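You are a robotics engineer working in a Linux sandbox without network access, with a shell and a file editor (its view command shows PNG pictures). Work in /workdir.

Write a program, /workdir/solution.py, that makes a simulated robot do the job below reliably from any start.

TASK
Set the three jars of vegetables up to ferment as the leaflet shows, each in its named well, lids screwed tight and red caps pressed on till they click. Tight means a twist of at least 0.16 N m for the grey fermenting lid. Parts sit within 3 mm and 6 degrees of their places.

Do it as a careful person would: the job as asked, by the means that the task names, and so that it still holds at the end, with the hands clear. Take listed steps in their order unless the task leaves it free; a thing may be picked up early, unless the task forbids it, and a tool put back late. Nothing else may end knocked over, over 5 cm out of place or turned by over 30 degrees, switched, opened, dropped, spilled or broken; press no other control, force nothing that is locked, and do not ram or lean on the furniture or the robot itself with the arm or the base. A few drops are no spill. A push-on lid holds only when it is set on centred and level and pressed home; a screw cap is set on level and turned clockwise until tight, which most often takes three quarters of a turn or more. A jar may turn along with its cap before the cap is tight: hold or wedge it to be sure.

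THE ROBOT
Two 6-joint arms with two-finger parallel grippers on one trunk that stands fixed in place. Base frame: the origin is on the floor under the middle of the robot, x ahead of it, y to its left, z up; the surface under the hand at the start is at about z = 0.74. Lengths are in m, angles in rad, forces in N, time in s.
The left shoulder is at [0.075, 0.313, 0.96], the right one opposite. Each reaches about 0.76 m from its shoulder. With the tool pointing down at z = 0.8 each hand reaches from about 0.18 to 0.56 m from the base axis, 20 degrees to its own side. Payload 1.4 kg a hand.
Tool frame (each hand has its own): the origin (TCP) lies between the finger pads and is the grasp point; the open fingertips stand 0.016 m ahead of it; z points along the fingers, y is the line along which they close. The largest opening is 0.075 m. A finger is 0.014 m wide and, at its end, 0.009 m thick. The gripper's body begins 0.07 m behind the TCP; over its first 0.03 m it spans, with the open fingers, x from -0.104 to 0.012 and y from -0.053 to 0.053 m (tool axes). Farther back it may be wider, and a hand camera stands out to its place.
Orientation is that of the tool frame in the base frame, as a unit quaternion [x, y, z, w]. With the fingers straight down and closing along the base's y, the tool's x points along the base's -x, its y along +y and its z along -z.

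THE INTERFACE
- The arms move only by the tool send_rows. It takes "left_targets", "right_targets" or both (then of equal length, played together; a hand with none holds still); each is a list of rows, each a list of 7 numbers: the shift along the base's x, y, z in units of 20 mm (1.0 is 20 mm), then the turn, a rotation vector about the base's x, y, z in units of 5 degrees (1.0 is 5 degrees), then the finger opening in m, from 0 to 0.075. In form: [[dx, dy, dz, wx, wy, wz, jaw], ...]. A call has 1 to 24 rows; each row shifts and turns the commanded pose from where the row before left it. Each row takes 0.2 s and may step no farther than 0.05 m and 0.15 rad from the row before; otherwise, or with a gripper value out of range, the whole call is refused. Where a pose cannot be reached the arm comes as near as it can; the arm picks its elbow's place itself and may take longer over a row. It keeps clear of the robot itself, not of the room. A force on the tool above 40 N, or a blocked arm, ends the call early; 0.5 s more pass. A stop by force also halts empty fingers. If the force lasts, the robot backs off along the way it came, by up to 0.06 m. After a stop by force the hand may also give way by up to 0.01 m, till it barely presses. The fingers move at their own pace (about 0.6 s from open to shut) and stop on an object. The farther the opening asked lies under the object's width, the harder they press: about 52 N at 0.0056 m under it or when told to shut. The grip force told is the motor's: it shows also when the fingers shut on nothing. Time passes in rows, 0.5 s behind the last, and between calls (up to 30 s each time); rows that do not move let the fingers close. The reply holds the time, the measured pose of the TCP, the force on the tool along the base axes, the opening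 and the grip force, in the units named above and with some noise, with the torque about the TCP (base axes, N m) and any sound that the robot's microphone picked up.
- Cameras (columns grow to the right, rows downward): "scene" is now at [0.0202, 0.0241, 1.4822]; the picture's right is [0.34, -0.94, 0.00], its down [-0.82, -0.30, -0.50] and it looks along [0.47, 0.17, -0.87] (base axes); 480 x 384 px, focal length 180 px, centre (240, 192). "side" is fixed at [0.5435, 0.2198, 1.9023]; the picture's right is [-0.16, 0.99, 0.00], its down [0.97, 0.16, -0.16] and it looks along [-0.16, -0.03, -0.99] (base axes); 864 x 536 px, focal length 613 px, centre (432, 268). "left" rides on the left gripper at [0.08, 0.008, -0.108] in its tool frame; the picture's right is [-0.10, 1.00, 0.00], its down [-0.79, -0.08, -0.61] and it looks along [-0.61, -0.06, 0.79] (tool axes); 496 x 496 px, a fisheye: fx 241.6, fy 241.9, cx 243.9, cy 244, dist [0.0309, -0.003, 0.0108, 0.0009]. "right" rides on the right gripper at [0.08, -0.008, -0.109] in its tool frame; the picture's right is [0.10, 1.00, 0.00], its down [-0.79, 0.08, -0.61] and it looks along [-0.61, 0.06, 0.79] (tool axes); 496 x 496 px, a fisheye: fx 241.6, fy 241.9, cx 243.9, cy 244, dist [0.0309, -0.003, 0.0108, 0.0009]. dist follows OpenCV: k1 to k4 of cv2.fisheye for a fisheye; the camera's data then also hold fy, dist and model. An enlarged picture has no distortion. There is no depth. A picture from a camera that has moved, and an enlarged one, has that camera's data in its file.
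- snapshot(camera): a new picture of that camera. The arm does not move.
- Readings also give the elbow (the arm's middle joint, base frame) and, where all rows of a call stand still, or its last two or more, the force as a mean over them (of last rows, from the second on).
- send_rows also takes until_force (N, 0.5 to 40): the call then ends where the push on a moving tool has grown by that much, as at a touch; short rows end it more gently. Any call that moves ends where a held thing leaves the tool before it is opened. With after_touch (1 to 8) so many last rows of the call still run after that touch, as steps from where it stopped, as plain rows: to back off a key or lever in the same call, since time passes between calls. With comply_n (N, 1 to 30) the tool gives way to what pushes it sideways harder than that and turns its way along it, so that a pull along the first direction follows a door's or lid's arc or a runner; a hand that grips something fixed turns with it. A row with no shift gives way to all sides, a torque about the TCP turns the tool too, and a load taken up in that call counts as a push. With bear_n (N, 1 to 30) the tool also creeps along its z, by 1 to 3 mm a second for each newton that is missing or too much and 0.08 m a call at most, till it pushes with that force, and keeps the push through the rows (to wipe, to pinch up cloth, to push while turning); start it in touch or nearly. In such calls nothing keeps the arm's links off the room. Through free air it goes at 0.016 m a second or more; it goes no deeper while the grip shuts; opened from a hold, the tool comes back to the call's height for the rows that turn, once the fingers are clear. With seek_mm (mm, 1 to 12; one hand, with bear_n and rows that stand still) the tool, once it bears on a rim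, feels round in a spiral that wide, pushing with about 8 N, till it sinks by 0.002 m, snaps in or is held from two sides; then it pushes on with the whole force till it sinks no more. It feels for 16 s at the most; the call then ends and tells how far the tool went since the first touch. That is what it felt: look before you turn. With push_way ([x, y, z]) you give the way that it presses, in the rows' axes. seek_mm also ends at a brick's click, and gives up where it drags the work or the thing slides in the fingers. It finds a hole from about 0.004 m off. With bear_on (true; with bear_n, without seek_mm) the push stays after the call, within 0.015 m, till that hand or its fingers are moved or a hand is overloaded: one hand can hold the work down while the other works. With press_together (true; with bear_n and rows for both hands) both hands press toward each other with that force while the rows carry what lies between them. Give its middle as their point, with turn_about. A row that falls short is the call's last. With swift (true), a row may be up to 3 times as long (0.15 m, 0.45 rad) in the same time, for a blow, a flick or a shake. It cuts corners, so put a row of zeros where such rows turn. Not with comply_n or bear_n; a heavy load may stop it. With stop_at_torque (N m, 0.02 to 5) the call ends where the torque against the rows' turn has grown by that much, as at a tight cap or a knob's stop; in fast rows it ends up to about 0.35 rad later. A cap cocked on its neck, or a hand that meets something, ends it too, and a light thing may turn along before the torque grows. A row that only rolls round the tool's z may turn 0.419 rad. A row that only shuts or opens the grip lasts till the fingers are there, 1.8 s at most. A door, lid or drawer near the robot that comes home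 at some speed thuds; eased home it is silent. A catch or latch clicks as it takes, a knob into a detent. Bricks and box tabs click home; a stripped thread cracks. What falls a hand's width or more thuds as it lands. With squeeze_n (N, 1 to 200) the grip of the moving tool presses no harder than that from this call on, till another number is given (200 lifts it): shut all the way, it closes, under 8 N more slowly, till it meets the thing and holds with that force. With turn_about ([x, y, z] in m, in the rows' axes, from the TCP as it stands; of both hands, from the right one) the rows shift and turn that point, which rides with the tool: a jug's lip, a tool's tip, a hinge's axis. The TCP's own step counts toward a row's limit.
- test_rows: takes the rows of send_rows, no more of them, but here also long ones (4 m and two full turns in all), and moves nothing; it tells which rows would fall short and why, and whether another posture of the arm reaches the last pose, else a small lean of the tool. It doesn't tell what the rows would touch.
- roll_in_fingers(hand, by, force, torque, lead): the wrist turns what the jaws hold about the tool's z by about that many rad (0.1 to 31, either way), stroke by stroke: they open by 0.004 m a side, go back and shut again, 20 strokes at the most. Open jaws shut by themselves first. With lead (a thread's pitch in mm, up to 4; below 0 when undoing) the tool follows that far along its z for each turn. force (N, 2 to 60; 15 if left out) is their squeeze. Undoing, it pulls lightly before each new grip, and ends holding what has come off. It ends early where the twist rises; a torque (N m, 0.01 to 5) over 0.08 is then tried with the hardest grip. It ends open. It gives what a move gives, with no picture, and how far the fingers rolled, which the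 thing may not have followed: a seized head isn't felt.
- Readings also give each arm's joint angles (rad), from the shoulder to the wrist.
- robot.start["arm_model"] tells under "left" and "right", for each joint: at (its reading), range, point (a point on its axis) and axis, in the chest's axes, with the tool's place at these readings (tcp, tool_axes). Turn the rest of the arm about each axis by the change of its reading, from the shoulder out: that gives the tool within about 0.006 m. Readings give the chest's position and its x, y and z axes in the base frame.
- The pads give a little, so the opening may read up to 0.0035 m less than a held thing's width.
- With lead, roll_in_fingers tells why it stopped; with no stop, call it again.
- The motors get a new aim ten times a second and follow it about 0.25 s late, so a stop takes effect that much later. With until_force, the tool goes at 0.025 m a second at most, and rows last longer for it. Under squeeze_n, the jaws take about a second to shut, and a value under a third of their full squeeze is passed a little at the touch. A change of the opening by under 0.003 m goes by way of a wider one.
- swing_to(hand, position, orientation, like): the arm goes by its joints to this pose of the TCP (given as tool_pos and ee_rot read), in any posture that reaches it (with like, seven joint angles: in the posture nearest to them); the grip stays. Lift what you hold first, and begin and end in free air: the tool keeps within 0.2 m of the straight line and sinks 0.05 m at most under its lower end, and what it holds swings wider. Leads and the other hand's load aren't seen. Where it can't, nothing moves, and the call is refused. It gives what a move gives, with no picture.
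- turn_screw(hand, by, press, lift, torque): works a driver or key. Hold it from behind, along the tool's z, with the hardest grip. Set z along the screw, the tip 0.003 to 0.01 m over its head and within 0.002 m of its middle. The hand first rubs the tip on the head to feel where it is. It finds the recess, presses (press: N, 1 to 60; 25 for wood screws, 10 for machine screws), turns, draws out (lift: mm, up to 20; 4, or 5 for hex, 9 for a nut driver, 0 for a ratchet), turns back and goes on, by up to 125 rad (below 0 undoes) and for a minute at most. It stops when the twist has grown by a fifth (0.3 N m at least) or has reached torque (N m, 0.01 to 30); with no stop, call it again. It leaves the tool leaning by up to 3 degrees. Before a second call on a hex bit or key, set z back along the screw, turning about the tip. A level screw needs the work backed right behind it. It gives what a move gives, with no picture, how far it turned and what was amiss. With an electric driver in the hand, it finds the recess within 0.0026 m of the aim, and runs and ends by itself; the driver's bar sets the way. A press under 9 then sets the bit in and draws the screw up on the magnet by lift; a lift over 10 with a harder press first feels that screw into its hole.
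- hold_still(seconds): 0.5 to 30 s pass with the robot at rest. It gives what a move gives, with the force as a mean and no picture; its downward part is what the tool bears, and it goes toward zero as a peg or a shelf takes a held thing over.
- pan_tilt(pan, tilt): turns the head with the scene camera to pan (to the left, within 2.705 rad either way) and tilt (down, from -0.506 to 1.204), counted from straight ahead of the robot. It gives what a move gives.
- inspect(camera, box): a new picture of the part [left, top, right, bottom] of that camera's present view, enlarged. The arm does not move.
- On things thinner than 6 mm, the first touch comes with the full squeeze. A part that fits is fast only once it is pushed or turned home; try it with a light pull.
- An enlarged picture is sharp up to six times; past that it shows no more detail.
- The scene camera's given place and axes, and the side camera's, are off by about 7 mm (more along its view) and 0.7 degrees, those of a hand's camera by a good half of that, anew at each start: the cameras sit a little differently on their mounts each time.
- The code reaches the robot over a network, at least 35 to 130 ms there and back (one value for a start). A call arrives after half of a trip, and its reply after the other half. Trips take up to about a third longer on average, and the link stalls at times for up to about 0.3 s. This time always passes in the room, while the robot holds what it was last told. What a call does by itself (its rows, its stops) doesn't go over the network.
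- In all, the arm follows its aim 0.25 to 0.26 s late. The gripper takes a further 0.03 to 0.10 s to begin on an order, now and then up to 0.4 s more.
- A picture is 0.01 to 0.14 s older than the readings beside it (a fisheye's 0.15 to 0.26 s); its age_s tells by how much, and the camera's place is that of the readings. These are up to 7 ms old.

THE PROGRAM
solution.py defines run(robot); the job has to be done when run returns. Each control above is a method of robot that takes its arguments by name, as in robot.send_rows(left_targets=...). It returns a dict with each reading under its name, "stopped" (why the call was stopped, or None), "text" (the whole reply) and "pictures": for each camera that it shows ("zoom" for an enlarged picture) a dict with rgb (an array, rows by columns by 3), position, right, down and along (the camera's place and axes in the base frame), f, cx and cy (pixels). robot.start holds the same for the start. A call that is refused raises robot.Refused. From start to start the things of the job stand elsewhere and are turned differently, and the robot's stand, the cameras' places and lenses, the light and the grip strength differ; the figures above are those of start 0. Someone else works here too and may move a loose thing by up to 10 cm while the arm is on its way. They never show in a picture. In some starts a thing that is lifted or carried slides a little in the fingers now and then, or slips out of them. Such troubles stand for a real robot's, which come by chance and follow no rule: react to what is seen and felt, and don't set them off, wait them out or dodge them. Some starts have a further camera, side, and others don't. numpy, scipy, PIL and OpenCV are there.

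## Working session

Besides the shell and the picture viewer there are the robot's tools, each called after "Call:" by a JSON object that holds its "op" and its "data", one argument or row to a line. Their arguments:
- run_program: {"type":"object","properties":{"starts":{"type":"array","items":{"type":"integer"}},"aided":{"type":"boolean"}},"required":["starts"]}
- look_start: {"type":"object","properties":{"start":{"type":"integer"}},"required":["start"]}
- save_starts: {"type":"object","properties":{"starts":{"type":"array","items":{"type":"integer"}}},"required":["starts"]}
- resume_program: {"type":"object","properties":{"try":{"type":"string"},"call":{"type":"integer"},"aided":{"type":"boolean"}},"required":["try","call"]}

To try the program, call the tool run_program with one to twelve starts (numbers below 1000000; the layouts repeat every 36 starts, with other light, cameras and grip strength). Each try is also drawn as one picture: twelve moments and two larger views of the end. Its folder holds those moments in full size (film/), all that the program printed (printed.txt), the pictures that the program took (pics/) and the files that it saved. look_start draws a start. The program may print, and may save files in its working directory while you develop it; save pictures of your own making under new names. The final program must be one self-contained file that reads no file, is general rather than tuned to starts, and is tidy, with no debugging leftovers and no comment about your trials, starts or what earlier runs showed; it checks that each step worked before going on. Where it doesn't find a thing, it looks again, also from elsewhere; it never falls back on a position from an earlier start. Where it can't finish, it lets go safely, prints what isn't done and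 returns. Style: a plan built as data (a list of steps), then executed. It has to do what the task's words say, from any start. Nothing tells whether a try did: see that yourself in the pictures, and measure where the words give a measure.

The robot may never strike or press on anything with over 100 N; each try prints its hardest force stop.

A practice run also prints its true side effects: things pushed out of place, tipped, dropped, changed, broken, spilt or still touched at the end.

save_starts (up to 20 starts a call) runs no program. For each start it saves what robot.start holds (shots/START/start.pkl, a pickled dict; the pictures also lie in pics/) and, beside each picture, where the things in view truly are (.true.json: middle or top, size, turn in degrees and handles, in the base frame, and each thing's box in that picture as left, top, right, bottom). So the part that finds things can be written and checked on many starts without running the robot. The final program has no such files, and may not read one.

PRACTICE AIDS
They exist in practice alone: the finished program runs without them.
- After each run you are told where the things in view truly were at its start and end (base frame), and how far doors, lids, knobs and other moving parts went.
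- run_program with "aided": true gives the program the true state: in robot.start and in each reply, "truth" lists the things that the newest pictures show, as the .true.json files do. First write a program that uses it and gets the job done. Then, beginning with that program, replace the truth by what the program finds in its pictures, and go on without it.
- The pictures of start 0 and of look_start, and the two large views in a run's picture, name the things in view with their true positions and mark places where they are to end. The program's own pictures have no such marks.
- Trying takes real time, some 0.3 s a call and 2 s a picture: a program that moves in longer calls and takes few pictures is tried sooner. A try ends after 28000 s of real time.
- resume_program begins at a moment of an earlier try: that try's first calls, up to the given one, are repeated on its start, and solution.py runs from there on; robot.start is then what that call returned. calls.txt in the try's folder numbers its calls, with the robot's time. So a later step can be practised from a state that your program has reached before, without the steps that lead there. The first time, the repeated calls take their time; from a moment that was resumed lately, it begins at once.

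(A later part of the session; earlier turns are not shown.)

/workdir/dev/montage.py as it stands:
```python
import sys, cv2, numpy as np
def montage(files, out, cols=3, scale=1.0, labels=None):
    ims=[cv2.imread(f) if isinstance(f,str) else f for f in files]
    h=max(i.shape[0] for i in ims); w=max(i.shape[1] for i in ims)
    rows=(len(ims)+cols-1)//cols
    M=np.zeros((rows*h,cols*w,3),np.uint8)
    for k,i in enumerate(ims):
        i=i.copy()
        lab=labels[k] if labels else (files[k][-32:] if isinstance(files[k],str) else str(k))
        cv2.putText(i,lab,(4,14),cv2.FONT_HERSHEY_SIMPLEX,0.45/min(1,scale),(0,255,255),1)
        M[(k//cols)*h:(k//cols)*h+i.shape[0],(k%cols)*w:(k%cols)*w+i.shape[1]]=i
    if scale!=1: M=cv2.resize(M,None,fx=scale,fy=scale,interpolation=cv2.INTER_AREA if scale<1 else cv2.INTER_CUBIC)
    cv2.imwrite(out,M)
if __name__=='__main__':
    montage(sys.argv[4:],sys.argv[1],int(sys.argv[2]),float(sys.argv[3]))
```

```bash
cd /workdir/dev; cat src/70_job.py harness.py x1.py ed.py lib.py
```

```text
# ---------------------------------------------------------------------------- the job

class Moved(Trouble):
    """Something is not where it was; the step is planned anew."""


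class Worker:
    """Carries out the steps of the plan, checking each by sight and by feel."""

    def __init__(self, robot):
        self.robot, belief = robot, Belief()
        self.arms = {side: Arm(robot, belief, side) for side in ARM_FOOT}
        self.sight = Sight(robot, belief, self.arms)
        self.planner = Planner(self.sight)
        self.stacks = {name: {} for name in VEGETABLES}

    # ---- getting about

    @staticmethod
    def park_joints(arm):
        way = np.sign(ARM_FOOT[arm.side][1])
        return solve_joints(arm.side, pose([0.1, 0.62 * way, 1.02], pointing(1.45 * way, 0.25)))

    def park(self, arm):
        if not arm.parked:
            goal = self.park_joints(arm)
            arm.travel([goal] if self.sight.table is None else self.planner.route(arm, goal))
            arm.parked = True

    def survey(self):
        for arm in self.arms.values():
            self.park(arm)
        if self.sight.table is None:
            self.robot.pan_tilt(pan=0.25, tilt=0.9)
            self.robot.hold_still(seconds=0.5)
        self.sight.survey()

    def go_over(self, arm, aim, thing=None):
        """Takes a hand to the pose aim(), pausing higher up for a look while its place is vague."""
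        for other in self.arms.values():
            if other is not arm:
                self.park(other)
        for height in (0.1, 0.05):
            if thing and arm.doubt(arm.joints_for(aim()), thing) > 0.006:
                inward = unit((ARM_FOOT[arm.side] - aim()[:3, 3]) * [1, 1, 0])
                stops = arm.joints_for(pose(height * UP + np.arange(0, 0.2, 0.02)[:, None] * inward) @ aim())
                stops = stops[joint_room(stops) > 0.05]
                if len(stops):
                    arm.travel(self.planner.route(arm, stops[0]))
                    self.sight.glance(arm.side)
        arm.travel(self.planner.route(arm, arm.joints_for(aim())))

    def check_round(self, arm, thing, context=()):
        """Makes sure from where the hand hovers that a thing is there, and measures it closely."""
        before = thing.middle
        look, verdicts = self.sight.glance(arm.side)
        closely = self.sight.peer(arm.side, [thing] + ([arm.held] if arm.held else []), context)
        if not closely[thing] and not (verdicts.get(thing) and closely[thing] is None):
            if thing.parent is None:
                thing.known = False
                self.sight.search([look], [thing.kind], before)
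            raise Moved(f"the {thing.kind} is not where it was")
        return norm(thing.middle - before)

    # ---- taking and leaving

    def pick(self, move):
        arm, thing, part = move.arm, move.thing, PARTS[move.thing.kind]

        def grasp(height=0.0):
            return raised(thing.frame @ move.grasp, height)

        arm.jaw = WIDE_OPEN if arm.side not in self.sight.aimed else part.opening
        self.go_over(arm, lambda: grasp(hover_height(thing)), thing)
        if arm.jaw != part.opening:
            arm.grip(part.opening)
        if self.check_round(arm, thing) > 0.012:
            raise Moved(f"the {thing.kind} has shifted")
        arm.settle(grasp(hover_height(thing)), GRASP_POINT, 1.5 * MM)
        if arm.glide(grasp(0.003)):
            raise Trouble(f"the hand met something over the {thing.kind}")
        if self.sight.peer(arm.side, [thing])[thing] is False:
            raise Moved(f"the {thing.kind} is not between the fingers")
        arm.settle(grasp(), GRASP_POINT, 0.7 * MM)
        arm.grip(0.0)
        if abs(arm.opening - part.width + 0.001) > 0.004:
            raise Trouble(f"the fingers shut to {arm.opening:.4f} m on the {thing.kind}")
        self.take_up(arm, thing)
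        if arm.glide(raised(arm.frame, 0.025)):
            raise Trouble(f"the {thing.kind} did not come up")

    @staticmethod
    def take_up(arm, thing):
        """Notes that a thing now rides with the hand, squared up between the pads."""
        seat = inverse(arm.frame) @ thing.frame
        axis = seat[:3, 2]
        square = turn(np.cross(axis, unit(axis * [1, 0, 1]))) @ seat[:3, :3]
        point = carry(seat, PARTS[thing.kind].grasp * UP) * [1, 0, 1]
        seat = pose(point, square) @ pose(-PARTS[thing.kind].grasp * UP)
        thing.put(arm, seat, np.array([1.2 * MM, 0.4 * MM, 1.2 * MM, 0.6 * DEG, 2 * DEG, 0.6 * DEG]),
                  np.array([5 * MM, 0.3 * MM, 5 * MM, 0.5 * DEG, 8 * DEG, 0.5 * DEG]), point)
        arm.held = thing

    def holding_for(self, arm, base, grasp):
        """A function that gives the tool pose which has the held part's foot so high on base()."""
        def tool(height):
            seat = inverse(arm.frame) @ arm.held.frame
            mismatch = (grasp @ seat)[:2, :2]
            twirl = np.arctan2(mismatch[1, 0] - mismatch[0, 1], np.trace(mismatch))
            return base() @ pose(height * UP) @ spin(twirl) @ inverse(seat)
        return tool

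    @staticmethod
    def foot_of(arm):
        return (inverse(arm.frame) @ arm.held.frame)[:3, 3]

    @staticmethod
    def tilt_of(arm):
        axis = (inverse(arm.frame) @ arm.held.frame)[:3, 2]
        return np.array([np.arctan2(-axis[0], -axis[2])])

    def let_go(self, arm, wider, rise):
        thing, arm.held = arm.held, None
        arm.grip(min(PARTS[thing.kind].width + wider, WIDE_OPEN))
        arm.glide(raised(arm.frame, rise))

    def set_on_table(self, arm, spot):
        thing = arm.held
        grasp = self.planner.grasps(arm, thing, pose(spot), self.tilt_of(arm))[1][0]
        tool = self.holding_for(arm, lambda: pose(spot), grasp)
        self.go_over(arm, lambda: tool(0.02))
        self.sight.glance(arm.side)
        self.sight.peer(arm.side, [thing])
        arm.glide(tool(0.003))
        arm.settle(tool(0.003), self.foot_of(arm), 0.7 * MM)
        arm.glide(tool(-0.001), 0.004, free=False)
        self.sight.lay(thing, pose([*thing.frame[:2, 3], TABLE_Z]), 2)
        self.let_go(arm, 0.02, hover_height(thing))
        if not self.sight.peer(arm.side, [thing])[thing]:
            thing.known = False
            raise Moved(f"the {thing.kind} does not stand where it was set")

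    # ---- fitting

    def line_up(self, arm, base, tool):
        """Brings the held part's foot just over the mouth of its base."""
        thing, over = arm.held, PARTS[arm.held.kind].mouth + 0.004
        arm.glide(tool(over))
        for _ in range(3):
            self.sight.peer(arm.side, [base, thing])
            miss = norm(carry(tool(over) - arm.frame, self.foot_of(arm)))
            arm.settle(tool(over), self.foot_of(arm))
            if miss < 2 * MM:
                break

    def fit(self, arm, base):
        thing, part = arm.held, PARTS[arm.held.kind]
        grasp = self.planner.fittings(arm, thing, base, self.tilt_of(arm))[1][0]
        tool = self.holding_for(arm, lambda: base.frame, grasp)
        self.go_over(arm, lambda: tool(part.mouth + 0.025), base)
        self.check_round(arm, base)
        self.line_up(arm, base, tool)
        self.dev_finish(arm, base, tool)

    def carry_out(self, step):
        stack = self.stacks[step.vegetable]
        onto = PARTS[step.kind].onto
        base = self.sight.one("well", step.vegetable) if onto == "well" else stack[onto]
        while step.kind not in stack:
            loose = [thing for thing in self.sight.all(step.kind)
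                     if thing.known and thing.parent is None and thing.colour in (step.kind, step.vegetable)]
            move = self.planner.best_move(loose, base)
            self.pick(move)
            if move.spot is None:
                self.fit(move.arm, base)
                stack[step.kind] = move.thing
            else:
                self.set_on_table(move.arm, move.spot)


@dataclass(frozen=True)
class Step:
    kind: str
    vegetable: str


def make_plan():
    """The leaflet's steps in its order, each for the three jars."""
    return [Step(kind, vegetable) for kind in PARTS for vegetable in VEGETABLES]
"""dev wrapper: logging, overlays, checkpoints"""
import sys,time,traceback,io
from lib import *
LOG=open('log.txt','w',buffering=1)
def log(*a): print(*a,file=LOG)
def f1(v,k=1e3): return '['+' '.join('%.1f'%(x*k) for x in np.ravel(v))+']'
class Counter:
    def __init__(s,robot,n=0): s.robot=robot;s.start=robot.start;s.Refused=robot.Refused;s.n=n;s.truth={};s.last=None
    def __getattr__(s,n):
        if n.startswith('__'): raise AttributeError(n)
        def f(**k):
            r=getattr(s.robot,n)(**k);s.n+=1;s.last=r
            if r.get('truth') and r.get('pictures'): s.truth=r['truth']
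            t=r.get('text','')
            for line in t.split('\n'):
                if any(w in line.lower() for w in('sound','click','thud','crack','heard','stopped','short','reach')): log('   TEXT',s.n,line[:300])
            return r
        return f
class Pick(pickle.Pickler):
    def persistent_id(s,o): return 'robot' if isinstance(o,Counter) else None
    def reducer_override(s,o):
        if isinstance(o,View): return (object.__new__,(View,),{k:v for k,v in o.__dict__.items() if k in('focal','centre','fisheye','told','size')})
        return NotImplemented
def dump(o,f): Pick(open(f,'wb')).dump(o)
def undump(f,robot):
    u=pickle.Unpickler(open(f,'rb'));u.persistent_load=lambda i:robot;return u.load()
def overlay(S,look,scale=1,only=None):
    im=canvas(look.view,scale,.8);m=cv2.resize(look.view.open,None,fx=scale,fy=scale)<128;im[m]=im[m]*.75;P=S.placed()
    for t,F in P:
        if (only and t not in only) or t.kind in('rack','leaflet') and only: continue
        r=S.visible_outline(look,t.shape,F,[e for e in P if e[0] is not t])[0]
        if len(r): dots(im,look.view.project(look.local(carry(F,r[::2,:3]))),scale,r=.6)
    return im
def wrap(cls,name):
    def deco(f):
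        old=getattr(cls,name);setattr(cls,name,lambda s,*a,**k:f(old,s,*a,**k))
    return deco
os.makedirs('ov',exist_ok=True)
NOTE=[]
@wrap(Sight,'absorb')
def _(old,s,look,seen,slopes,fit,*a):
    NOTE.append(fit);return old(s,look,seen,slopes,fit,*a)
def true_of(s,t):
    c=[x for x in (s.robot.truth or []) if x['name'].split()[-1]==t.kind and norm(np.array(x['centre'])-t.middle)<.03]
    return min(c,key=lambda x:norm(np.array(x['centre'])-t.middle)) if c else None
@wrap(Sight,'observe')
def _(old,s,look,things):
    out=[];m=s.measure
    def meas(look,t,placed):
        NOTE.clear();v=m(look,t,placed)
        if v is not None:
            e=f'{t.kind[:3]}:'+('MISS' if not v else '%.2f'%NOTE[-1].share)
            if v and (len(things)<5 or norm(NOTE[-1].twist[:3])>.003): e+=f1(t.frame[:3,:3]@NOTE[-1].twist[:3])
            out.append(e)
        return v
    s.measure=meas
    try: v=old(s,look,things)
    finally: del s.measure
    tr=''
    if len(things)<5:
        for t in things:
            x=true_of(s,t)
            if x: tr+=f" {t.kind[:3]}-true{f1(t.middle-x['centre'])} lean {lean(t.frame)/DEG:.1f}/{x['tilt']}"
    log(f'  look {s.robot.n}',' '.join(out),tr)
    cv2.imwrite(f'ov/{s.robot.n:04d}.jpg',overlay(s,look,1,things if len(things)<5 else None));return v
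@wrap(Arm,'drive')
def _(old,s,path,free=True,**k):
    st=old(s,path,free,**k);T=chain(s.side,np.array([path[-1],s.joints]))[2];r=s.reply
    log(f"  drv {s.robot.n} {s.side[0]} n{len(path)} at{f1(s.frame[:3,3])} miss{f1((T[1]-T[0])[:3,3])} dq{f1((s.joints-path[-1])/DEG,1)} F{f1(r[s.side+'_wrist_force'],1)} Tz {r[s.side+'_torque'][2]:.2f} w {s.opening*1e3:.1f}",'' if free else 'contact',st or '');return st
@wrap(Arm,'grip')
def _(old,s,*a,**k):
    p=s.frame;r=old(s,*a,**k);log(f"  grip {s.robot.n} {a} -> {s.opening*1e3:.1f} f {s.reply[s.side+'_finger_force']} moved{f1((s.frame-p)[:3,3])}");return r
@wrap(Worker,'pick')
def _(old,s,m):
    z=m.grasp[:3,2];log(f'PICK {m.thing.kind} {m.arm.side} at{f1(m.thing.middle)} cost {m.cost:.2f} tilt {np.arccos(-z[2])/DEG:.0f} spot {m.spot}');return old(s,m)
@wrap(Worker,'carry_out')
def _(old,s,step):
    dump(s,f'ck_{s.robot.n:04d}.pkl');log(f'STEP {step} call {s.robot.n} cpu {time.process_time():.0f} wall {time.time()-T0:.0f}');return old(s,step)
T0=time.time()
def start(robot,ck=None):
    if ck is None: return Worker(Counter(robot))
    return undump(ck,Counter(robot,int(ck[-8:-4])))
import sys; sys.path.insert(0,'/workdir/dev')
from harness import *
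def height_on(thing,base): return (inverse(base.frame)@thing.frame)[2,3]
def dev_finish(self,arm,base,tool):
    thing,part=arm.held,PARTS[arm.held.kind]
    if thing.kind=='lid':
        for h in (.102,.099,.096,.093):
            arm.glide(tool(h),.004,free=False);log('h',h,height_on(thing,base))
        self.sight.peer(arm.side,[base,thing]);dump(self,f'ck_{self.robot.n:04d}.pkl')
        T=tool(.093);c=pose(base.frame[:3,3])
        for a in np.arange(1,7)*15*DEG:
            arm.drive(arm.paced(arm.joints_for(c@spin(np.array([-a]))@inverse(c)@T),.02),free=False);log('a',a/DEG,height_on(thing,base))
        self.sight.peer(arm.side,[base,thing]);raise Trouble('end')
    for attempt in range(3):
        entered=max(part.mouth-.006,part.release)
        arm.glide(tool(entered),.004,free=False);log('entered',entered,height_on(thing,base))
        if height_on(thing,base)<entered+.0025: break
        self.sight.peer(arm.side,[base,thing]);self.line_up(arm,base,tool)
    else: raise Trouble('blocked')
    arm.glide(tool(part.release),.006,free=False);log('release',height_on(thing,base))
    thing.put(base,pose(part.seat*UP),spreads(.8,1 if thing.kind=='jar' else 3,.4),spreads(2,5,3))
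    self.let_go(arm,.012 if thing.kind=='jar' else .005,hover_height(thing)+.01)
    log(self.sight.peer(arm.side,[thing],[base]),height_on(thing,base))
Worker.dev_finish=dev_finish
def run(robot):
    W=start(robot)
    try:
        W.survey()
        for step in make_plan(): W.carry_out(step)
    except Exception as e: log(traceback.format_exc());print(repr(e))
import glob
def sub(f,a,b,n=1):
    f=glob.glob('/workdir/dev/src/'+f+'*')[0];s=open(f).read();assert s.count(a)>=1,('missing',f,a);assert n==0 or s.count(a)==n,('count',s.count(a),a);open(f,'w').write(s.replace(a,b))
def cut(f,a,b,new):
    """replace from the start of a up to the start of b"""
    f=glob.glob('/workdir/dev/src/'+f+'*')[0];s=open(f).read();assert s.count(a)==1,('count',s.count(a),a);i=s.index(a);j=s.index(b,i+1) if b else len(s);open(f,'w').write(s[:i]+new+s[j:])
"""dev: load the sources into one namespace"""
import glob,os,json,pickle
os.environ.setdefault('OMP_NUM_THREADS','1')
for _f in sorted(glob.glob('/workdir/dev/src/*.py')): exec(compile(open(_f).read(),_f,'exec'))
np.set_printoptions(precision=4,suppress=True,linewidth=170)
from montage import montage
def load(f):
    d=json.load(open(f[:-4]+'.json'));d['rgb']=cv2.imread(f)[:,:,::-1].copy();return d
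def probe(run):
    log=[l for l in pickle.load(open(run+'/log.pkl','rb')) if l[0]=='pic'];fs=sorted(glob.glob(run+'/pics/*.png'))[4:]
    return [dict(cam=l[1],box=l[2],tag=l[3],pic=load(f),r=l[5],truth=l[6],f=f) for l,f in zip(log,fs)]
def tool_of(r,h): return pose(r[h+'_tool_pos'],Rotation.from_quat(r[h+'_ee_rot']).as_matrix())
def canvas(v,scale=1,gamma=1): return cv2.resize((255*(v.image[:,:,::-1]/255)**gamma).astype(np.uint8),None,fx=scale,fy=scale,interpolation=cv2.INTER_CUBIC)
def dots(im,px,scale=1,col=(0,255,0),r=.8):
    for x,y in (px+.5)*scale-.5:
        if abs(x)<5000 and abs(y)<5000: cv2.circle(im,(int(x*16),int(y*16)),int(16*r),col,-1,cv2.LINE_AA,4)
    return im
```

```bash
cd /workdir; cat runs/012_start5/log.txt | cut -c1-230 | head -150; ls runs/012_start5
```

```text
  drv 1 l n16 at[101.5 620.7 1019.3] miss[1.5 0.7 -0.7] dq[-0.2 0.1 0.1 -0.3 -0.2 -0.1] F[0.1 -1.8 -1.3] Tz 0.02 w 75.1  
  drv 2 r n20 at[96.8 -621.1 1021.0] miss[-3.2 -1.1 1.0] dq[-0.2 0.2 -0.4 0.2 -0.8 -0.1] F[-0.1 -1.4 -1.7] Tz -0.03 w 75.0  
  look 6  
  look 12 sta:0.92 rac:1.00 wel:1.00 
  look 12 lea:1.00 sta:0.93[2.0 0.3 -3.0] wel:0.98 wel:1.00 wel:1.00 
  look 12  
  look 12 lea:1.00 rac:1.00 
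  look 12 lea:0.99 sta:0.98 rac:1.00 wel:1.00 wel:1.00 
  look 12 lea:0.97 
STEP Step(kind='jar', vegetable='kraut') call 12 cpu 17 wall 31
PICK jar left at[299.9 586.4 792.5] cost 0.00 tilt 15 spot None
  drv 13 l n9 at[296.4 583.7 980.0] miss[-1.7 -0.4 0.4] dq[0.1 -0.4 0.4 -0.1 0.2 0.0] F[-1.7 -1.9 -1.0] Tz 0.03 w 75.1  
  look 15 jar:0.76[-1.2 -0.2 3.1] wei:0.91 jar:0.84 lid:0.97 wei:0.74 jar:0.99 
  drv 16 l n9 at[299.6 583.2 880.8] miss[0.6 0.1 1.2] dq[-0.0 0.0 -0.3 0.3 -0.1 0.1] F[-0.1 -0.4 0.5] Tz 0.00 w 75.1  
  look 17 jar:0.77 wei:0.93 jar:0.93 lid:0.94 wei:0.66 
  look 18 jar:0.76[-0.4 -0.8 0.4]  jar-true[0.5 -2.1 0.6] lean 0.3/0
  drv 19 l n9 at[298.2 582.7 826.8] miss[-0.6 0.1 -0.9] dq[-0.0 0.1 0.0 -0.0 0.2 -0.2] F[0.1 -0.2 1.7] Tz -0.05 w 75.1  
  look 20 jar:0.76[-0.8 -0.5 -0.4]  jar-true[0.3 -2.3 0.6] lean 0.3/0
  drv 21 l n1 at[298.8 582.8 825.3] miss[0.2 0.4 0.5] dq[-0.1 -0.2 0.2 -0.3 0.2 -0.0] F[-0.3 0.6 1.6] Tz -0.01 w 75.1  
  grip 22 (0.0,) -> 56.7 f 54.7 moved[0.1 0.3 -0.9]
  drv 23 l n5 at[297.4 582.5 845.8] miss[-1.5 -0.6 -3.6] dq[0.2 0.4 0.3 -0.3 -0.1 0.1] F[-0.3 -0.1 -4.6] Tz -0.01 w 56.7  
  drv 24 l n20 at[352.7 287.9 976.5] miss[-1.5 -1.8 -0.1] dq[-0.3 -0.2 0.2 0.1 -0.1 -0.4] F[-1.0 -0.3 -4.7] Tz 0.02 w 56.7  
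  look 25 jar:0.85 wei:0.83[-3.4 -2.7 -0.4] wel:1.00 wei:0.91 wel:1.00 sta:0.93 lid:0.87 jar:0.84 wel:0.99 lid:0.71 cap:0.91 lid:0.88 
  drv 26 l n9 at[353.6 290.3 878.1] miss[1.0 0.2 1.4] dq[0.1 0.1 -0.5 0.4 -0.2 0.2] F[0.3 0.0 -1.2] Tz 0.01 w 56.7  
  look 27 jar:0.81 wei:0.89 wei:0.80 wel:1.00 sta:0.90 lid:0.96 jar:0.95 wel:0.99 cap:0.97 lid:0.85 air:0.62 
  look 28 wel:0.91[0.1 0.5 0.4] jar:0.82[0.3 -0.2 -0.4]  jar-true[-1.4 -1.3 0.8] lean 0.2/1
  drv 29 l n6 at[353.2 292.4 855.8] miss[0.6 2.1 -0.1] dq[0.2 0.2 -0.2 0.1 0.4 -0.1] F[-0.5 0.3 -1.6] Tz -0.01 w 56.7  
  look 30 wel:0.85[0.1 0.4 0.6] jar:0.81[0.1 -0.1 -0.2]  jar-true[-0.9 -1.7 0.3] lean 0.4/1
  drv 31 l n1 at[353.3 290.1 856.0] miss[0.8 0.5 -0.1] dq[0.1 0.1 -0.1 -0.1 -0.0 -0.0] F[0.4 -1.1 -3.0] Tz -0.03 w 56.7  
  drv 32 l n1 at[353.2 289.8 856.0] miss[0.7 0.1 -0.1] dq[0.0 0.2 -0.2 -0.0 0.0 -0.1] F[1.1 0.4 -3.5] Tz -0.03 w 56.7  
  drv 33 l n1 at[352.3 288.3 856.1] miss[-0.2 -1.4 0.1] dq[-0.3 -0.0 0.0 0.0 0.0 0.0] F[2.9 0.2 -3.9] Tz -0.02 w 56.7  
  drv 34 l n1 at[352.4 290.3 856.0] miss[-0.1 0.7 -0.1] dq[0.2 -0.0 0.0 -0.0 -0.0 -0.0] F[1.1 -1.6 -3.2] Tz 0.01 w 56.7  
  look 35 wel:0.85[0.1 0.3 0.6] jar:0.80[0.0 -0.1 -0.1]  jar-true[-0.7 -1.4 0.7] lean 0.4/1
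  drv 36 l n1 at[352.4 289.6 855.9] miss[-0.0 -0.1 -0.3] dq[-0.0 -0.0 0.1 -0.2 0.0 -0.1] F[0.2 -0.2 -3.5] Tz 0.00 w 56.7  
  drv 37 l n7 at[352.5 290.1 847.2] miss[0.0 -0.1 1.0] dq[0.1 -0.3 0.1 0.0 -0.1 0.1] F[-0.9 -0.4 -1.3] Tz 0.03 w 56.7 contact 
entered 0.0117 0.01270638057393425
  drv 38 l n6 at[351.9 289.4 835.1] miss[-0.5 -0.8 0.6] dq[-0.2 -0.2 0.1 0.0 -0.0 0.2] F[-1.1 0.5 -2.0] Tz 0.02 w 56.7 contact 
release 0.0006089401550603002
  grip 39 (0.0693,) -> 69.0 f 0.0 moved[2.3 0.1 0.3]
  drv 40 l n11 at[356.1 289.7 901.1] miss[1.8 -0.1 0.7] dq[-0.0 -0.0 -0.1 -0.3 -0.0 0.1] F[0.3 0.0 -1.6] Tz 0.03 w 69.0  
  look 41 wel:0.80[-0.7 -0.5 0.2] jar:0.81[-0.9 1.2 1.5]  jar-true[-1.4 -1.4 1.3] lean 0.3/0
{<lib.Thing object at 0x7f4617e8d810>: True, <lib.Thing object at 0x7f461878abe0>: True} 0.0009169730934274201
STEP Step(kind='jar', vegetable='beet') call 41 cpu 25 wall 100
PICK jar left at[530.4 637.5 792.5] cost 0.23 tilt 30 spot None
  drv 43 l n25 at[524.8 631.3 881.4] miss[-0.0 -3.1 2.7] dq[-0.2 -1.2 1.6 -0.8 -0.3 -0.1] F[-2.5 -3.0 -1.0] Tz 0.01 w 74.5  
  look 44 jar:0.94 
  look 45 jar:0.76[0.0 -0.2 0.1]  jar-true[0.8 -3.1 0.5] lean 0.1/0
  drv 46 l n1 at[525.0 633.3 876.5] miss[-0.7 -1.8 -2.0] dq[-0.2 -0.0 0.4 0.0 0.2 -0.0] F[-4.4 -3.3 0.5] Tz 0.01 w 74.5  
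  drv 47 l n1 at[524.1 634.0 875.8] miss[-1.7 -1.1 -2.7] dq[0.0 0.0 0.4 0.1 -0.1 0.0] F[2.4 1.3 -0.2] Tz -0.03 w 74.5  
  drv 48 l n1 at[527.4 636.4 880.3] miss[1.6 1.1 1.9] dq[0.0 0.4 -1.0 0.4 -0.0 -0.1] F[-3.8 -3.8 -1.1] Tz -0.01 w 74.5  
  drv 49 l n1 at[526.6 636.9 881.0] miss[0.7 1.6 2.6] dq[0.1 -0.1 -0.3 -0.0 0.1 -0.0] F[1.0 0.1 0.7] Tz -0.01 w 74.5  
  drv 50 l n9 at[523.9 635.2 824.9] miss[-2.0 -0.2 -1.5] dq[0.2 0.5 -0.8 1.1 -0.2 0.1] F[1.1 -0.1 0.0] Tz 0.02 w 74.5  
  look 51 jar:0.81[-0.9 0.5 0.1]  jar-true[0.7 -3.1 0.5] lean 0.1/0
  drv 52 l n1 at[527.4 637.0 824.4] miss[1.5 1.7 0.8] dq[0.0 -0.2 0.4 -0.9 0.0 -0.0] F[0.2 -0.6 0.3] Tz 0.07 w 74.5  
  drv 53 l n1 at[527.8 636.7 824.8] miss[1.9 1.4 1.3] dq[-0.0 0.3 -0.7 0.1 -0.0 0.1] F[1.6 0.6 0.5] Tz 0.00 w 74.5  
  drv 54 l n1 at[523.7 633.6 819.4] miss[-2.3 -1.7 -4.1] dq[0.0 -0.0 0.9 -0.3 -0.0 -0.0] F[3.8 2.8 -0.9] Tz 0.03 w 74.5  
  drv 55 l n1 at[527.0 636.3 824.5] miss[1.3 1.1 0.9] dq[-0.0 0.1 -0.3 -0.1 0.2 -0.1] F[-0.4 -0.8 -0.7] Tz 0.01 w 74.5  
  grip 56 (0.0,) -> 57.5 f 53.8 moved[0.5 0.2 0.8]
  drv 57 l n5 at[524.0 634.4 843.7] miss[-3.5 -2.2 -6.6] dq[0.0 0.7 -0.2 0.9 -0.0 0.0] F[-0.4 -0.6 -4.4] Tz 0.02 w 57.5  
  drv 59 l n34 at[353.0 194.3 877.1] miss[-1.6 2.5 -0.7] dq[0.1 -0.3 0.5 0.0 0.3 -0.1] F[2.4 -0.5 -2.7] Tz -0.03 w 57.5  
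  look 60 jar:0.72 jar:0.89 wel:0.80 wel:0.97 sta:0.68 wel:0.99 cap:0.99 lid:0.92 lid:0.54 lid:0.72 flo:0.73 air:0.67 air:0.81 
  look 61 wel:0.96[-0.2 0.3 0.1] jar:0.71[-0.1 0.1 0.5]  jar-true[-4.3 -0.5 0.7] lean 1.6/1
  drv 62 l n7 at[354.0 191.1 855.9] miss[-1.0 0.3 0.4] dq[0.1 -0.3 0.1 0.2 -0.2 0.2] F[-0.4 0.4 -1.1] Tz -0.02 w 57.5  
  look 63 wel:0.92[-0.7 -0.6 -0.3] jar:0.76[-0.1 0.1 0.4]  jar-true[-4.1 -0.6 0.2] lean 0.1/1
  drv 64 l n1 at[354.7 191.7 854.8] miss[-0.3 0.8 -0.6] dq[0.1 -0.1 0.2 -0.2 0.0 -0.1] F[-2.2 1.5 -1.9] Tz 0.00 w 57.5  
  drv 65 l n1 at[354.5 190.6 854.8] miss[-0.4 -0.4 -0.5] dq[-0.0 0.1 -0.1 0.1 -0.1 -0.1] F[-2.6 1.0 -2.3] Tz -0.02 w 57.5  
  drv 66 l n1 at[356.4 190.6 856.3] miss[1.3 -0.5 1.0] dq[-0.0 -0.0 -0.2 -0.1 0.0 0.0] F[-0.9 0.7 -2.8] Tz 0.02 w 57.5  
  drv 67 l n1 at[355.7 191.4 855.4] miss[0.7 0.3 0.1] dq[0.1 0.0 -0.0 -0.1 -0.1 0.1] F[1.0 -0.4 -1.9] Tz 0.01 w 57.5  
  drv 68 l n8 at[354.3 191.9 847.6] miss[-0.9 1.1 2.3] dq[0.2 -0.4 -0.3 1.1 -0.2 0.1] F[-5.8 2.3 16.7] Tz 0.00 w 57.5 contact 
entered 0.0117 0.013990155743858534
  drv 69 l n7 at[354.3 191.6 833.8] miss[-0.8 0.9 0.2] dq[-0.1 -0.1 -0.1 0.4 0.3 -0.0] F[-3.2 2.8 6.3] Tz -0.08 w 57.5 contact 
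release 0.00020164887020779343
  grip 70 (0.0693,) -> 69.4 f 0.0 moved[4.9 -1.5 1.4]
  drv 71 l n13 at[363.5 188.1 903.3] miss[4.5 -1.9 3.2] dq[-0.1 -0.1 -0.2 -1.0 0.1 0.0] F[0.1 -0.6 -1.9] Tz -0.05 w 69.4  
  look 72 wel:0.91[-0.6 0.3 -0.0] jar:0.90[-0.3 0.0 0.9]  jar-true[-2.3 -1.4 1.0] lean 0.2/0
{<lib.Thing object at 0x7f4617e8d940>: True, <lib.Thing object at 0x7f461878bac0>: True} 0.0007577430347857073
STEP Step(kind='jar', vegetable='carrot') call 72 cpu 29 wall 164
PICK jar left at[411.3 531.3 792.5] cost 0.02 tilt 15 spot None
  drv 74 l n25 at[410.2 529.4 879.9] miss[1.8 -0.3 0.0] dq[-0.1 -0.3 0.5 -0.8 -0.2 -0.3] F[-2.1 -1.0 0.1] Tz 0.04 w 75.0  
  look 75 jar:0.89 lid:0.91 wei:0.80 
  look 76 jar:0.78[-0.5 -0.3 0.4]  jar-true[-0.9 -1.8 0.6] lean 0.3/0
  drv 77 l n1 at[408.4 529.7 879.4] miss[-0.0 -0.1 -0.2] dq[-0.0 0.1 -0.1 0.1 -0.0 0.2] F[3.0 1.3 -1.4] Tz 0.04 w 75.0  
  drv 78 l n8 at[408.0 528.9 828.4] miss[-0.4 -0.9 0.7] dq[-0.1 -0.2 0.2 0.1 -0.1 -0.1] F[-0.3 -0.3 0.8] Tz 0.03 w 75.0  
  look 79 jar:0.79[-0.1 -0.2 -0.3]  jar-true[-0.9 -1.8 0.6] lean 0.2/0
  drv 80 l n1 at[409.1 529.9 825.0] miss[0.6 0.1 0.3] dq[-0.0 -0.1 0.2 -0.3 -0.0 -0.1] F[-2.1 -1.6 0.3] Tz 0.00 w 75.0  
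  grip 81 (0.0,) -> 56.7 f 54.6 moved[0.0 0.2 0.1]
  drv 82 l n5 at[408.9 529.3 846.3] miss[-0.2 -0.9 -3.9] dq[-0.1 0.6 -0.1 -0.0 0.0 0.0] F[0.3 0.3 -3.8] Tz 0.05 w 56.7  
  drv 84 l n29 at[359.2 90.6 878.6] miss[1.3 -1.1 1.1] dq[0.1 0.5 -1.0 0.8 -0.3 0.3] F[-0.2 -0.8 -2.3] Tz -0.03 w 56.7  
  look 85 jar:0.85 jar:0.67 wel:0.81 sta:0.80 wel:0.82 cap:0.96 lid:0.76 lid:0.86 flo:0.92 air:0.66 air:0.69 
  look 86 wel:0.90[-0.6 0.6 0.1] jar:0.80[-0.4 -0.3 -0.1]  jar-true[-3.4 -0.5 0.3] lean 0.4/1
  drv 87 l n6 at[358.1 93.7 857.4] miss[0.5 1.5 1.1] dq[-0.0 -0.3 0.2 -0.0 0.5 0.1] F[0.5 0.4 -1.7] Tz -0.01 w 56.7  
  look 88 wel:0.91[-0.4 0.3 0.4] jar:0.78[-0.3 -0.1 -0.0]  jar-true[-3.4 -1.4 0.5] lean 0.6/1
  drv 89 l n1 at[358.1 91.5 857.0] miss[0.8 -0.0 0.6] dq[0.1 0.0 -0.1 0.0 -0.0 -0.3] F[-2.0 2.8 -2.1] Tz -0.02 w 56.7  
  drv 90 l n1 at[357.9 91.4 856.3] miss[0.5 -0.2 -0.1] dq[0.1 -0.1 0.2 -0.4 -0.1 -0.0] F[0.2 0.3 -2.2] Tz -0.03 w 56.7  
  drv 91 l n1 at[358.1 91.3 856.7] miss[0.9 -0.6 0.3] dq[0.0 0.2 -0.3 0.1 -0.0 0.0] F[-1.0 0.7 -3.5] Tz -0.04 w 56.7  
  drv 92 l n1 at[358.0 91.1 856.8] miss[0.7 -0.7 0.4] dq[-0.0 0.1 -0.2 0.0 0.0 -0.0] F[0.2 1.3 -3.2] Tz -0.02 w 56.7  
  look 93 wel:0.87[-0.3 -0.7 0.4] jar:0.78[-0.2 -0.0 -0.0]  jar-true[-2.7 -1.4 0.8] lean 0.6/1
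  drv 94 l n1 at[357.2 91.6 856.1] miss[0.1 -0.0 -0.3] dq[0.0 0.1 -0.1 0.0 -0.0 -0.0] F[2.6 -1.4 -2.2] Tz -0.02 w 56.7  
  drv 95 l n7 at[356.8 92.8 845.9] miss[-0.8 0.6 -0.5] dq[0.2 -0.0 0.1 0.0 -0.5 -0.0] F[-0.7 0.0 -1.1] Tz 0.04 w 56.7 contact 
entered 0.0117 0.011239218866942235
  drv 96 l n6 at[356.1 92.8 835.4] miss[-1.5 0.6 0.7] dq[-0.0 -0.2 0.1 0.4 -0.1 -0.1] F[-1.1 0.5 1.8] Tz 0.01 w 56.7 contact 
release 0.0007027438492293037
  grip 97 (0.0693,) -> 69.8 f 0.1 moved[1.0 -0.6 -0.6]
  drv 98 l n10 at[356.9 92.3 898.5] miss[-0.2 0.1 -1.3] dq[0.0 -0.3 0.7 -0.8 -0.0 0.0] F[1.0 0.1 -1.2] Tz 0.02 w 69.8  
  look 99 wel:0.82[-0.5 0.5 0.6] jar:0.80[-1.1 0.5 1.7]  jar-true[-2.5 -1.9 0.9] lean 0.5/0
{<lib.Thing object at 0x7f4617e88a70>: True, <lib.Thing object at 0x7f46181ae850>: True} 0.0007072739242862669
STEP Step(kind='weight', vegetable='kraut') call 99 cpu 35 wall 219
PICK weight left at[291.1 386.6 754.6] cost 0.17 tilt 15 spot None
  drv 101 l n26 at[287.2 387.3 816.3] miss[-0.8 1.7 0.2] dq[-0.0 -0.0 -0.0 0.1 0.7 -0.2] F[-0.3 -0.3 0.2] Tz 0.04 w 33.8  
  look 102 wei:0.78 wei:0.74 jar:0.61 wel:0.82 jar:0.73 lid:0.71 wel:0.75 sta:0.58 lid:0.53 wei:0.80 
  look 103 wei:0.81[-0.5 -0.1 -0.1]  wei-true[-0.9 -1.3 -0.4] lean 0.1/0
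  drv 104 l n1 at[288.2 384.6 815.3] miss[-0.2 -1.4 -0.4] dq[-0.3 -0.2 0.3 -0.3 0.0 -0.0] F[-2.3 -0.8 1.0] Tz 0.00 w 33.8  
  drv 105 l n9 at[290.4 385.0 779.5] miss[1.8 -1.0 0.9] dq[0.0 0.0 -0.4 0.4 -0.5 -0.2] F[0.0 -1.1 1.3] Tz 0.01 w 33.8  
  look 106 wei:0.72[-0.5 0.2 -0.0]  wei-true[-0.9 -1.3 -0.4] lean 0.1/0
  drv 107 l n1 at[289.8 386.4 775.8] miss[1.2 0.3 -0.0] dq[0.2 -0.1 0.1 -0.5 -0.3 0.1] F[-1.0 -0.5 0.0] Tz 0.06 w 33.8  
  drv 108 l n1 at[290.1 386.3 776.1] miss[1.6 0.1 0.5] dq[-0.2 -0.0 -0.1 -0.1 0.1 0.0] F[1.4 0.2 -1.2] Tz 0.00 w 33.8  
  drv 109 l n1 at[288.2 386.0 776.0] miss[-0.3 -0.1 0.4] dq[-0.0 -0.2 0.1 0.0 0.0 -0.0] F[1.0 0.8 -0.7] Tz 0.05 w 33.8  
  grip 110 (0.0,) -> 12.4 f 54.1 moved[-0.1 -0.1 -0.2]
  drv 111 l n7 at[289.3 386.2 799.7] miss[1.1 0.2 -1.0] dq[-0.0 0.4 -0.1 -0.3 -0.0 0.1] F[0.2 -0.1 -2.3] Tz 0.02 w 12.4  
  drv 112 l n23 at[350.1 291.8 914.8] miss[-1.2 1.4 -1.2] dq[0.1 -0.2 0.5 -0.3 0.2 0.2] F[-1.1 0.7 -0.6] Tz 0.03 w 12.4  
  look 113 wei:0.84 jar:0.75 jar:0.89 wel:0.88 wei:0.83 wel:0.76 sta:0.75 lid:0.89 jar:0.64 wel:0.54 lid:0.84 cap:0.99 lid:0.74 
  look 114 jar:0.76[-0.7 0.2 1.2] wei:0.93[0.1 -0.0 0.0]  jar-true[-1.7 -1.5 1.4] lean 0.5/0 wei-true[-0.0 -2.5 0.2] lean 1.6/1
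  drv 115 l n5 at[351.0 290.8 896.4] miss[0.4 0.3 2.0] dq[0.1 -0.2 -0.2 0.2 0.0 -0.1] F[-0.5 0.7 -0.2] Tz -0.01 w 12.4  
  look 116 jar:0.70[-0.7 0.5 0.7] wei:0.87[-0.2 0.1 0.3]  jar-true[-1.7 -1.5 1.5] lean 0.5/0 wei-true[-0.7 -2.4 0.3] lean 0.7/1
  drv 117 l n1 at[351.8 290.5 895.2] miss[1.2 0.0 0.6] dq[0.0 -0.1 0.0 -0.2 0.0 -0.2] F[-0.3 -0.5 1.0] Tz -0.02 w 12.4  
  drv 118 l n1 at[351.8 290.4 895.3] miss[1.2 -0.1 0.8] dq[-0.0 0.1 -0.2 0.0 0.0 -0.0] F[-0.3 -0.1 -0.5] Tz -0.04 w 12.4  
  drv 119 l n1 at[350.0 290.3 894.2] miss[-0.6 -0.2 -0.3] dq[-0.1 -0.2 0.3 -0.2 -0.0 0.2] F[2.2 -0.5 0.3] Tz -0.05 w 12.4  
  drv 120 l n1 at[350.5 290.7 894.4] miss[0.1 0.2 -0.1] dq[0.1 0.1 -0.1 0.1 -0.0 -0.0] F[-1.3 0.5 -1.1] Tz 0.00 w 12.4  
  drv 121 l n7 at[350.9 289.0 882.8] miss[0.4 -1.6 -1.7] dq[-0.1 0.4 -0.1 -0.2 -0.4 -0.1] F[-0.6 -1.0 0.2] Tz -0.02 w 12.4 contact 
entered 0.09899999999999999 0.09732049049712632
  drv 122 l n8 at[350.7 290.6 863.8] miss[0.0 -0.2 -0.7] dq[0.1 0.1 0.0 -0.1 -0.2 -0.1] F[-0.3 0.4 1.1] Tz 0.02 w 12.4 contact 
release 0.07828208047396534
  grip 123 (0.0187,) -> 18.5 f 0.1 moved[-0.2 -0.3 -0.7]
  drv 124 l n9 at[350.8 290.6 912.0] miss[0.4 0.3 -1.1] dq[-0.0 0.2 0.1 -0.2 0.1 0.2] F[0.1 -0.1 -2.7] Tz 0.07 w 18.5  
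  look 125 jar:0.81[-1.4 0.6 0.9] wei:0.78[-0.2 -0.2 -1.1]  jar-true[-1.8 -1.5 1.5] lean 0.5/0 wei-true[-0.2 -1.7 -0.5] lean 0.5/0
{<lib.Thing object at 0x7f461878abe0>: True, <lib.Thing object at 0x7f4617eac050>: True} 0.07084753415261946
STEP Step(kind='weight', vegetable='beet') call 125 cpu 40 wall 273
PICK weight left at[293.4 462.4 754.7] cost 0.17 tilt 15 spot None
  drv 126 l n14 at[290.5 460.2 815.4] miss[0.1 -0.8 -0.6] dq[-0.1 0.3 -0.2 0.3 -0.2 0.3] F[-0.7 -0.3 0.7] Tz 0.02 w 33.2  
  look 127 wei:0.81 lid:0.55 sta:0.79 wei:0.74 
  look 128 wei:0.81[-0.0 -0.1 -0.2]  wei-true[0.6 -0.6 -0.3] lean 0.0/0
  drv 129 l n1 at[292.2 461.3 815.2] miss[1.1 0.1 -0.6] dq[-0.1 0.1 0.1 -0.4 -0.0 0.0] F[-0.6 0.4 -0.2] Tz 0.05 w 33.2  
  drv 130 l n8 at[290.9 461.4 778.1] miss[-0.3 0.5 -0.6] dq[-0.0 -0.0 0.3 -0.5 0.3 -0.4] F[-0.4 0.9 1.1] Tz -0.02 w 33.2  
  look 131 wei:0.68[-0.1 0.1 -0.1]  wei-true[0.6 -0.6 -0.3] lean 0.0/0
  drv 132 l n1 at[290.9 461.6 776.3] miss[-0.3 0.6 0.6] dq[0.1 -0.1 0.0 0.0 0.1 0.0] F[-0.8 -1.2 0.7] Tz 0.00 w 33.2  
  drv 133 l n1 at[291.2 461.1 776.0] miss[0.0 0.1 0.2] dq[0.1 -0.1 0.0 -0.0 -0.1 -0.0] F[-1.4 -1.1 1.6] Tz -0.03 w 33.2  
  grip 134 (0.0,) -> 12.5 f 53.6 moved[1.9 1.4 0.2]
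  drv 135 l n6 at[293.2 462.6 800.9] miss[0.2 0.1 -0.3] dq[-0.0 0.0 0.1 -0.2 0.1 -0.2] F[1.0 -0.5 -1.4] Tz 0.00 w 12.5  
  drv 137 l n25 at[357.9 190.3 917.5] miss[-0.2 -0.5 1.2] dq[0.2 0.2 -0.5 0.6 -0.8 0.6] F[-0.1 0.0 0.1] Tz 0.00 w 12.5  
  look 138 wei:0.88 wei:0.73 jar:0.83 jar:0.80 wel:0.89 wel:0.85 sta:0.75 jar:0.72 wel:0.77 cap:0.97 lid:0.89 lid:0.83 lid:0.87 flo:0.97 flo:0.69 air:0.59 air:0.78 
calls.txt
ck_0012.pkl
ck_0041.pkl
ck_0072.pkl
ck_0099.pkl
ck_0125.pkl
ck_0149.pkl
ck_0194.pkl
ck_0220.pkl
film
film.png
log.txt
ov
pics
printed.txt
solution.py
```

View /workdir/start0/pics/000_scene.png

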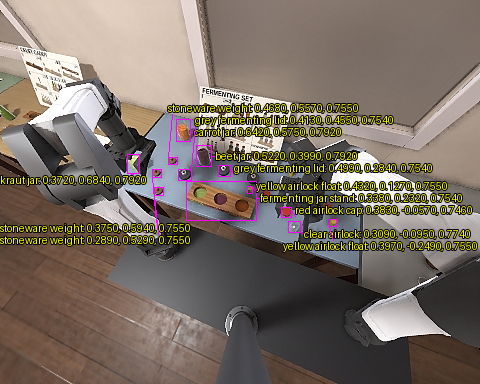

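```bash
cd /workdir; cat runs/012_start5/log.txt | cut -c1-230 | tail -62; tail -12 runs/012_start5/calls.txt; ls runs/012_start5/pics | tail; cat runs/012_start5/printed.txt; ls pics | head; ls dev/*.png
```

```text
  look 197 lid:0.86[-0.7 -0.0 0.8]  lid-true[0.1 -2.2 -0.2] lean 0.1/0
  drv 198 l n1 at[409.8 407.2 802.3] miss[-0.6 -0.1 -0.1] dq[0.0 -0.3 0.5 -0.4 0.0 -0.1] F[-3.0 -1.7 0.4] Tz 0.00 w 74.6  
  drv 199 l n7 at[413.1 407.6 762.7] miss[2.8 0.3 0.3] dq[0.1 0.3 -0.5 0.1 -0.4 0.2] F[0.0 0.9 1.9] Tz -0.01 w 74.6  
  look 200 lid:0.86[0.1 -0.1 0.2]  lid-true[0.1 -2.2 -0.2] lean 0.1/0
  drv 201 l n1 at[411.2 407.8 758.7] miss[0.8 0.4 -0.8] dq[0.0 0.1 0.0 -0.4 -0.0 0.0] F[0.2 0.0 1.6] Tz 0.02 w 74.6  
  drv 202 l n1 at[411.5 407.6 759.4] miss[1.2 0.3 -0.1] dq[0.1 0.1 -0.1 -0.2 -0.2 -0.1] F[-0.2 0.3 0.5] Tz -0.03 w 74.6  
  drv 203 l n1 at[409.5 407.1 758.8] miss[-0.8 -0.3 -0.7] dq[-0.1 0.0 0.1 -0.1 0.2 -0.0] F[2.4 0.6 -1.2] Tz -0.06 w 74.6  
  drv 204 l n1 at[411.1 407.3 760.0] miss[0.9 -0.0 0.5] dq[-0.0 0.0 -0.2 0.1 -0.0 -0.0] F[2.0 0.0 -0.9] Tz -0.04 w 74.6  
  grip 205 (0.0,) -> 58.3 f 53.7 moved[-0.2 -0.5 0.0]
  drv 206 l n5 at[410.2 406.9 784.1] miss[-0.7 0.1 -0.9] dq[0.1 0.0 0.2 -0.2 -0.0 -0.1] F[1.0 0.2 -1.1] Tz -0.02 w 58.3  
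  drv 207 l n23 at[351.9 289.8 901.8] miss[0.4 -0.3 0.8] dq[-0.3 0.0 -0.2 0.2 0.5 -0.4] F[0.7 -0.7 -0.4] Tz -0.02 w 58.3  
  look 208 lid:0.85 wei:0.83 jar:0.71 wei:0.77 jar:0.92 wel:0.86 wel:0.91 sta:0.78 wei:0.56 jar:0.63 wel:0.62 cap:0.97 lid:0.80 air:0.53 
  look 209 jar:0.71[-0.3 0.7 0.5] lid:0.88[0.3 0.0 0.0]  jar-true[-1.7 -1.4 1.6] lean 0.5/0 lid-true[-0.1 -1.7 -0.2] lean 1.1/1
  drv 210 l n6 at[349.9 289.6 878.9] miss[-0.5 -1.2 -0.4] dq[0.1 -0.4 0.6 -0.6 -0.4 -0.4] F[-0.6 -0.9 0.5] Tz 0.05 w 58.3  
  look 211 lid:0.86[0.1 0.0 0.0]  jar-true[-1.7 -1.4 1.6] lean 0.5/0 lid-true[0.4 -0.8 -0.3] lean 0.5/0
  drv 212 l n1 at[350.7 290.6 878.8] miss[0.4 -0.3 -0.5] dq[0.1 0.2 -0.1 -0.1 -0.3 0.2] F[0.9 -1.1 0.0] Tz 0.04 w 58.3  
  drv 213 l n1 at[350.9 290.8 879.6] miss[0.6 -0.2 0.3] dq[-0.0 0.1 -0.2 0.0 -0.0 0.0] F[1.3 -0.3 -1.1] Tz 0.08 w 58.3  
  drv 214 l n1 at[350.9 290.8 879.6] miss[0.6 -0.2 0.3] dq[-0.0 0.0 -0.1 0.0 0.0 0.0] F[0.4 -0.2 -0.5] Tz 0.03 w 58.3  
  drv 215 l n1 at[350.9 291.3 880.0] miss[0.6 0.3 0.7] dq[0.1 -0.1 -0.0 -0.0 -0.0 0.1] F[2.3 -0.8 -0.4] Tz 0.05 w 58.3  
  drv 216 l n6 at[349.0 291.5 873.7] miss[-1.5 0.7 1.4] dq[0.1 -0.3 0.0 0.5 0.0 -0.1] F[-1.6 0.8 5.8] Tz -0.02 w 58.3 contact 
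h 0.102 0.10335182180335711
  drv 217 l n4 at[354.0 288.4 872.2] miss[3.6 -2.5 2.8] dq[-0.3 -0.3 -0.3 -0.3 -0.3 -0.0] F[-2.9 0.2 12.4] Tz 0.01 w 58.3 contact 
h 0.099 0.10187484962473636
  drv 218 l n4 at[352.6 290.9 866.3] miss[2.1 -0.0 -0.1] dq[-0.1 0.2 -0.1 -0.4 0.1 0.1] F[0.8 -0.1 0.0] Tz 0.02 w 58.3 contact 
h 0.096 0.09594350741246349
  drv 219 l n3 at[352.7 290.8 864.4] miss[2.2 -0.1 1.1] dq[0.1 -0.2 0.0 -0.5 -0.2 0.1] F[1.3 0.1 8.9] Tz 0.03 w 58.3 contact 
h 0.093 0.09410932238912362
  look 220 lid:0.86[0.0 0.0 0.1]  jar-true[-2.7 -1.4 0.6] lean 0.5/1 lid-true[-0.0 -0.6 -0.7] lean 0.9/1
  drv 221 l n6 at[353.2 290.3 864.2] miss[2.6 -1.7 0.9] dq[-0.2 0.1 -0.3 -0.3 -0.1 -0.7] F[-1.6 0.1 6.4] Tz 0.05 w 58.3 contact 
a 14.999999999999998 0.09387828907219564
  drv 222 l n6 at[353.6 291.5 864.2] miss[2.6 -1.5 0.9] dq[-0.1 0.0 -0.3 -0.3 -0.1 -0.5] F[1.5 0.0 10.7] Tz 0.09 w 58.3 contact 
a 29.999999999999996 0.09393680344722333
  drv 223 l n6 at[354.0 292.1 864.3] miss[2.4 -1.8 0.9] dq[-0.0 -0.1 -0.1 -0.5 -0.4 -0.4] F[1.0 -0.2 8.3] Tz 0.07 w 58.3 contact 
a 45.0 0.09397037111636941
  drv 224 l n6 at[354.5 292.2 864.1] miss[2.0 -2.3 0.7] dq[-0.1 -0.0 -0.2 -0.3 -0.5 -0.4] F[2.2 -0.3 7.0] Tz 0.07 w 58.3 contact 
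a 59.99999999999999 0.09378376967890845
  drv 225 l n6 at[355.3 292.7 863.8] miss[1.8 -2.2 0.4] dq[-0.2 0.1 -0.2 -0.2 -0.4 -0.3] F[-2.4 -1.2 5.9] Tz 0.05 w 58.3 contact 
a 75.0 0.0934851094505631
  drv 226 l n6 at[355.5 293.4 863.7] miss[0.9 -1.6 0.3] dq[-0.2 -0.1 0.0 -0.3 -0.2 -0.2] F[0.1 -0.7 5.0] Tz 0.08 w 58.3 contact 
a 90.0 0.09336267102561802
  look 227 lid:0.90[0.0 0.1 0.1]  jar-true[-2.7 -0.3 0.5] lean 0.5/1 lid-true[-0.8 -1.6 -0.1] lean 1.0/1
Traceback (most recent call last):
  File "solution.py", line 29, in run
    for step in make_plan(): W.carry_out(step)
                             ~~~~~~~~~~~^^^^^^
  File "/workdir/dev/harness.py", line 36, in <lambda>
    old=getattr(cls,name);setattr(cls,name,lambda s,*a,**k:f(old,s,*a,**k))
                                                           ~^^^^^^^^^^^^^^
  File "/workdir/dev/harness.py", line 78, in _
    dump(s,f'ck_{s.robot.n:04d}.pkl');log(f'STEP {step} call {s.robot.n} cpu {time.process_time():.0f} wall {time.time()-T0:.0f}');return old(s,step)
                                                                                                                                          ~~~^^^^^^^^
  File "/workdir/dev/src/70_job.py", line 175, in carry_out
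    self.fit(move.arm, base)
    ~~~~~~~~^^^^^^^^^^^^^^^^
  File "/workdir/dev/src/70_job.py", line 163, in fit
    self.dev_finish(arm, base, tool)
    ~~~~~~~~~~~~~~~^^^^^^^^^^^^^^^^^
  File "solution.py", line 13, in dev_finish
    self.sight.peer(arm.side,[base,thing]);raise Trouble('end')
                                           ^^^^^^^^^^^^^^^^^^^^
lib.Trouble: end

216 337.2 s send_rows
217 338.8 s send_rows
218 340.4 s send_rows
219 341.8 s send_rows
220 341.9 s inspect
221 344.2 s send_rows
222 346.3 s send_rows
223 348.3 s send_rows
224 350.3 s send_rows
225 352.3 s send_rows
226 354.3 s send_rows
227 354.4 s inspect
240_left.json
240_left.png
241_zoom.json
241_zoom.png
244_zoom.json
244_zoom.png
253_zoom.json
253_zoom.png
261_zoom.json
261_zoom.png
Trouble('end')
dev/m.png
dev/m2.png
```

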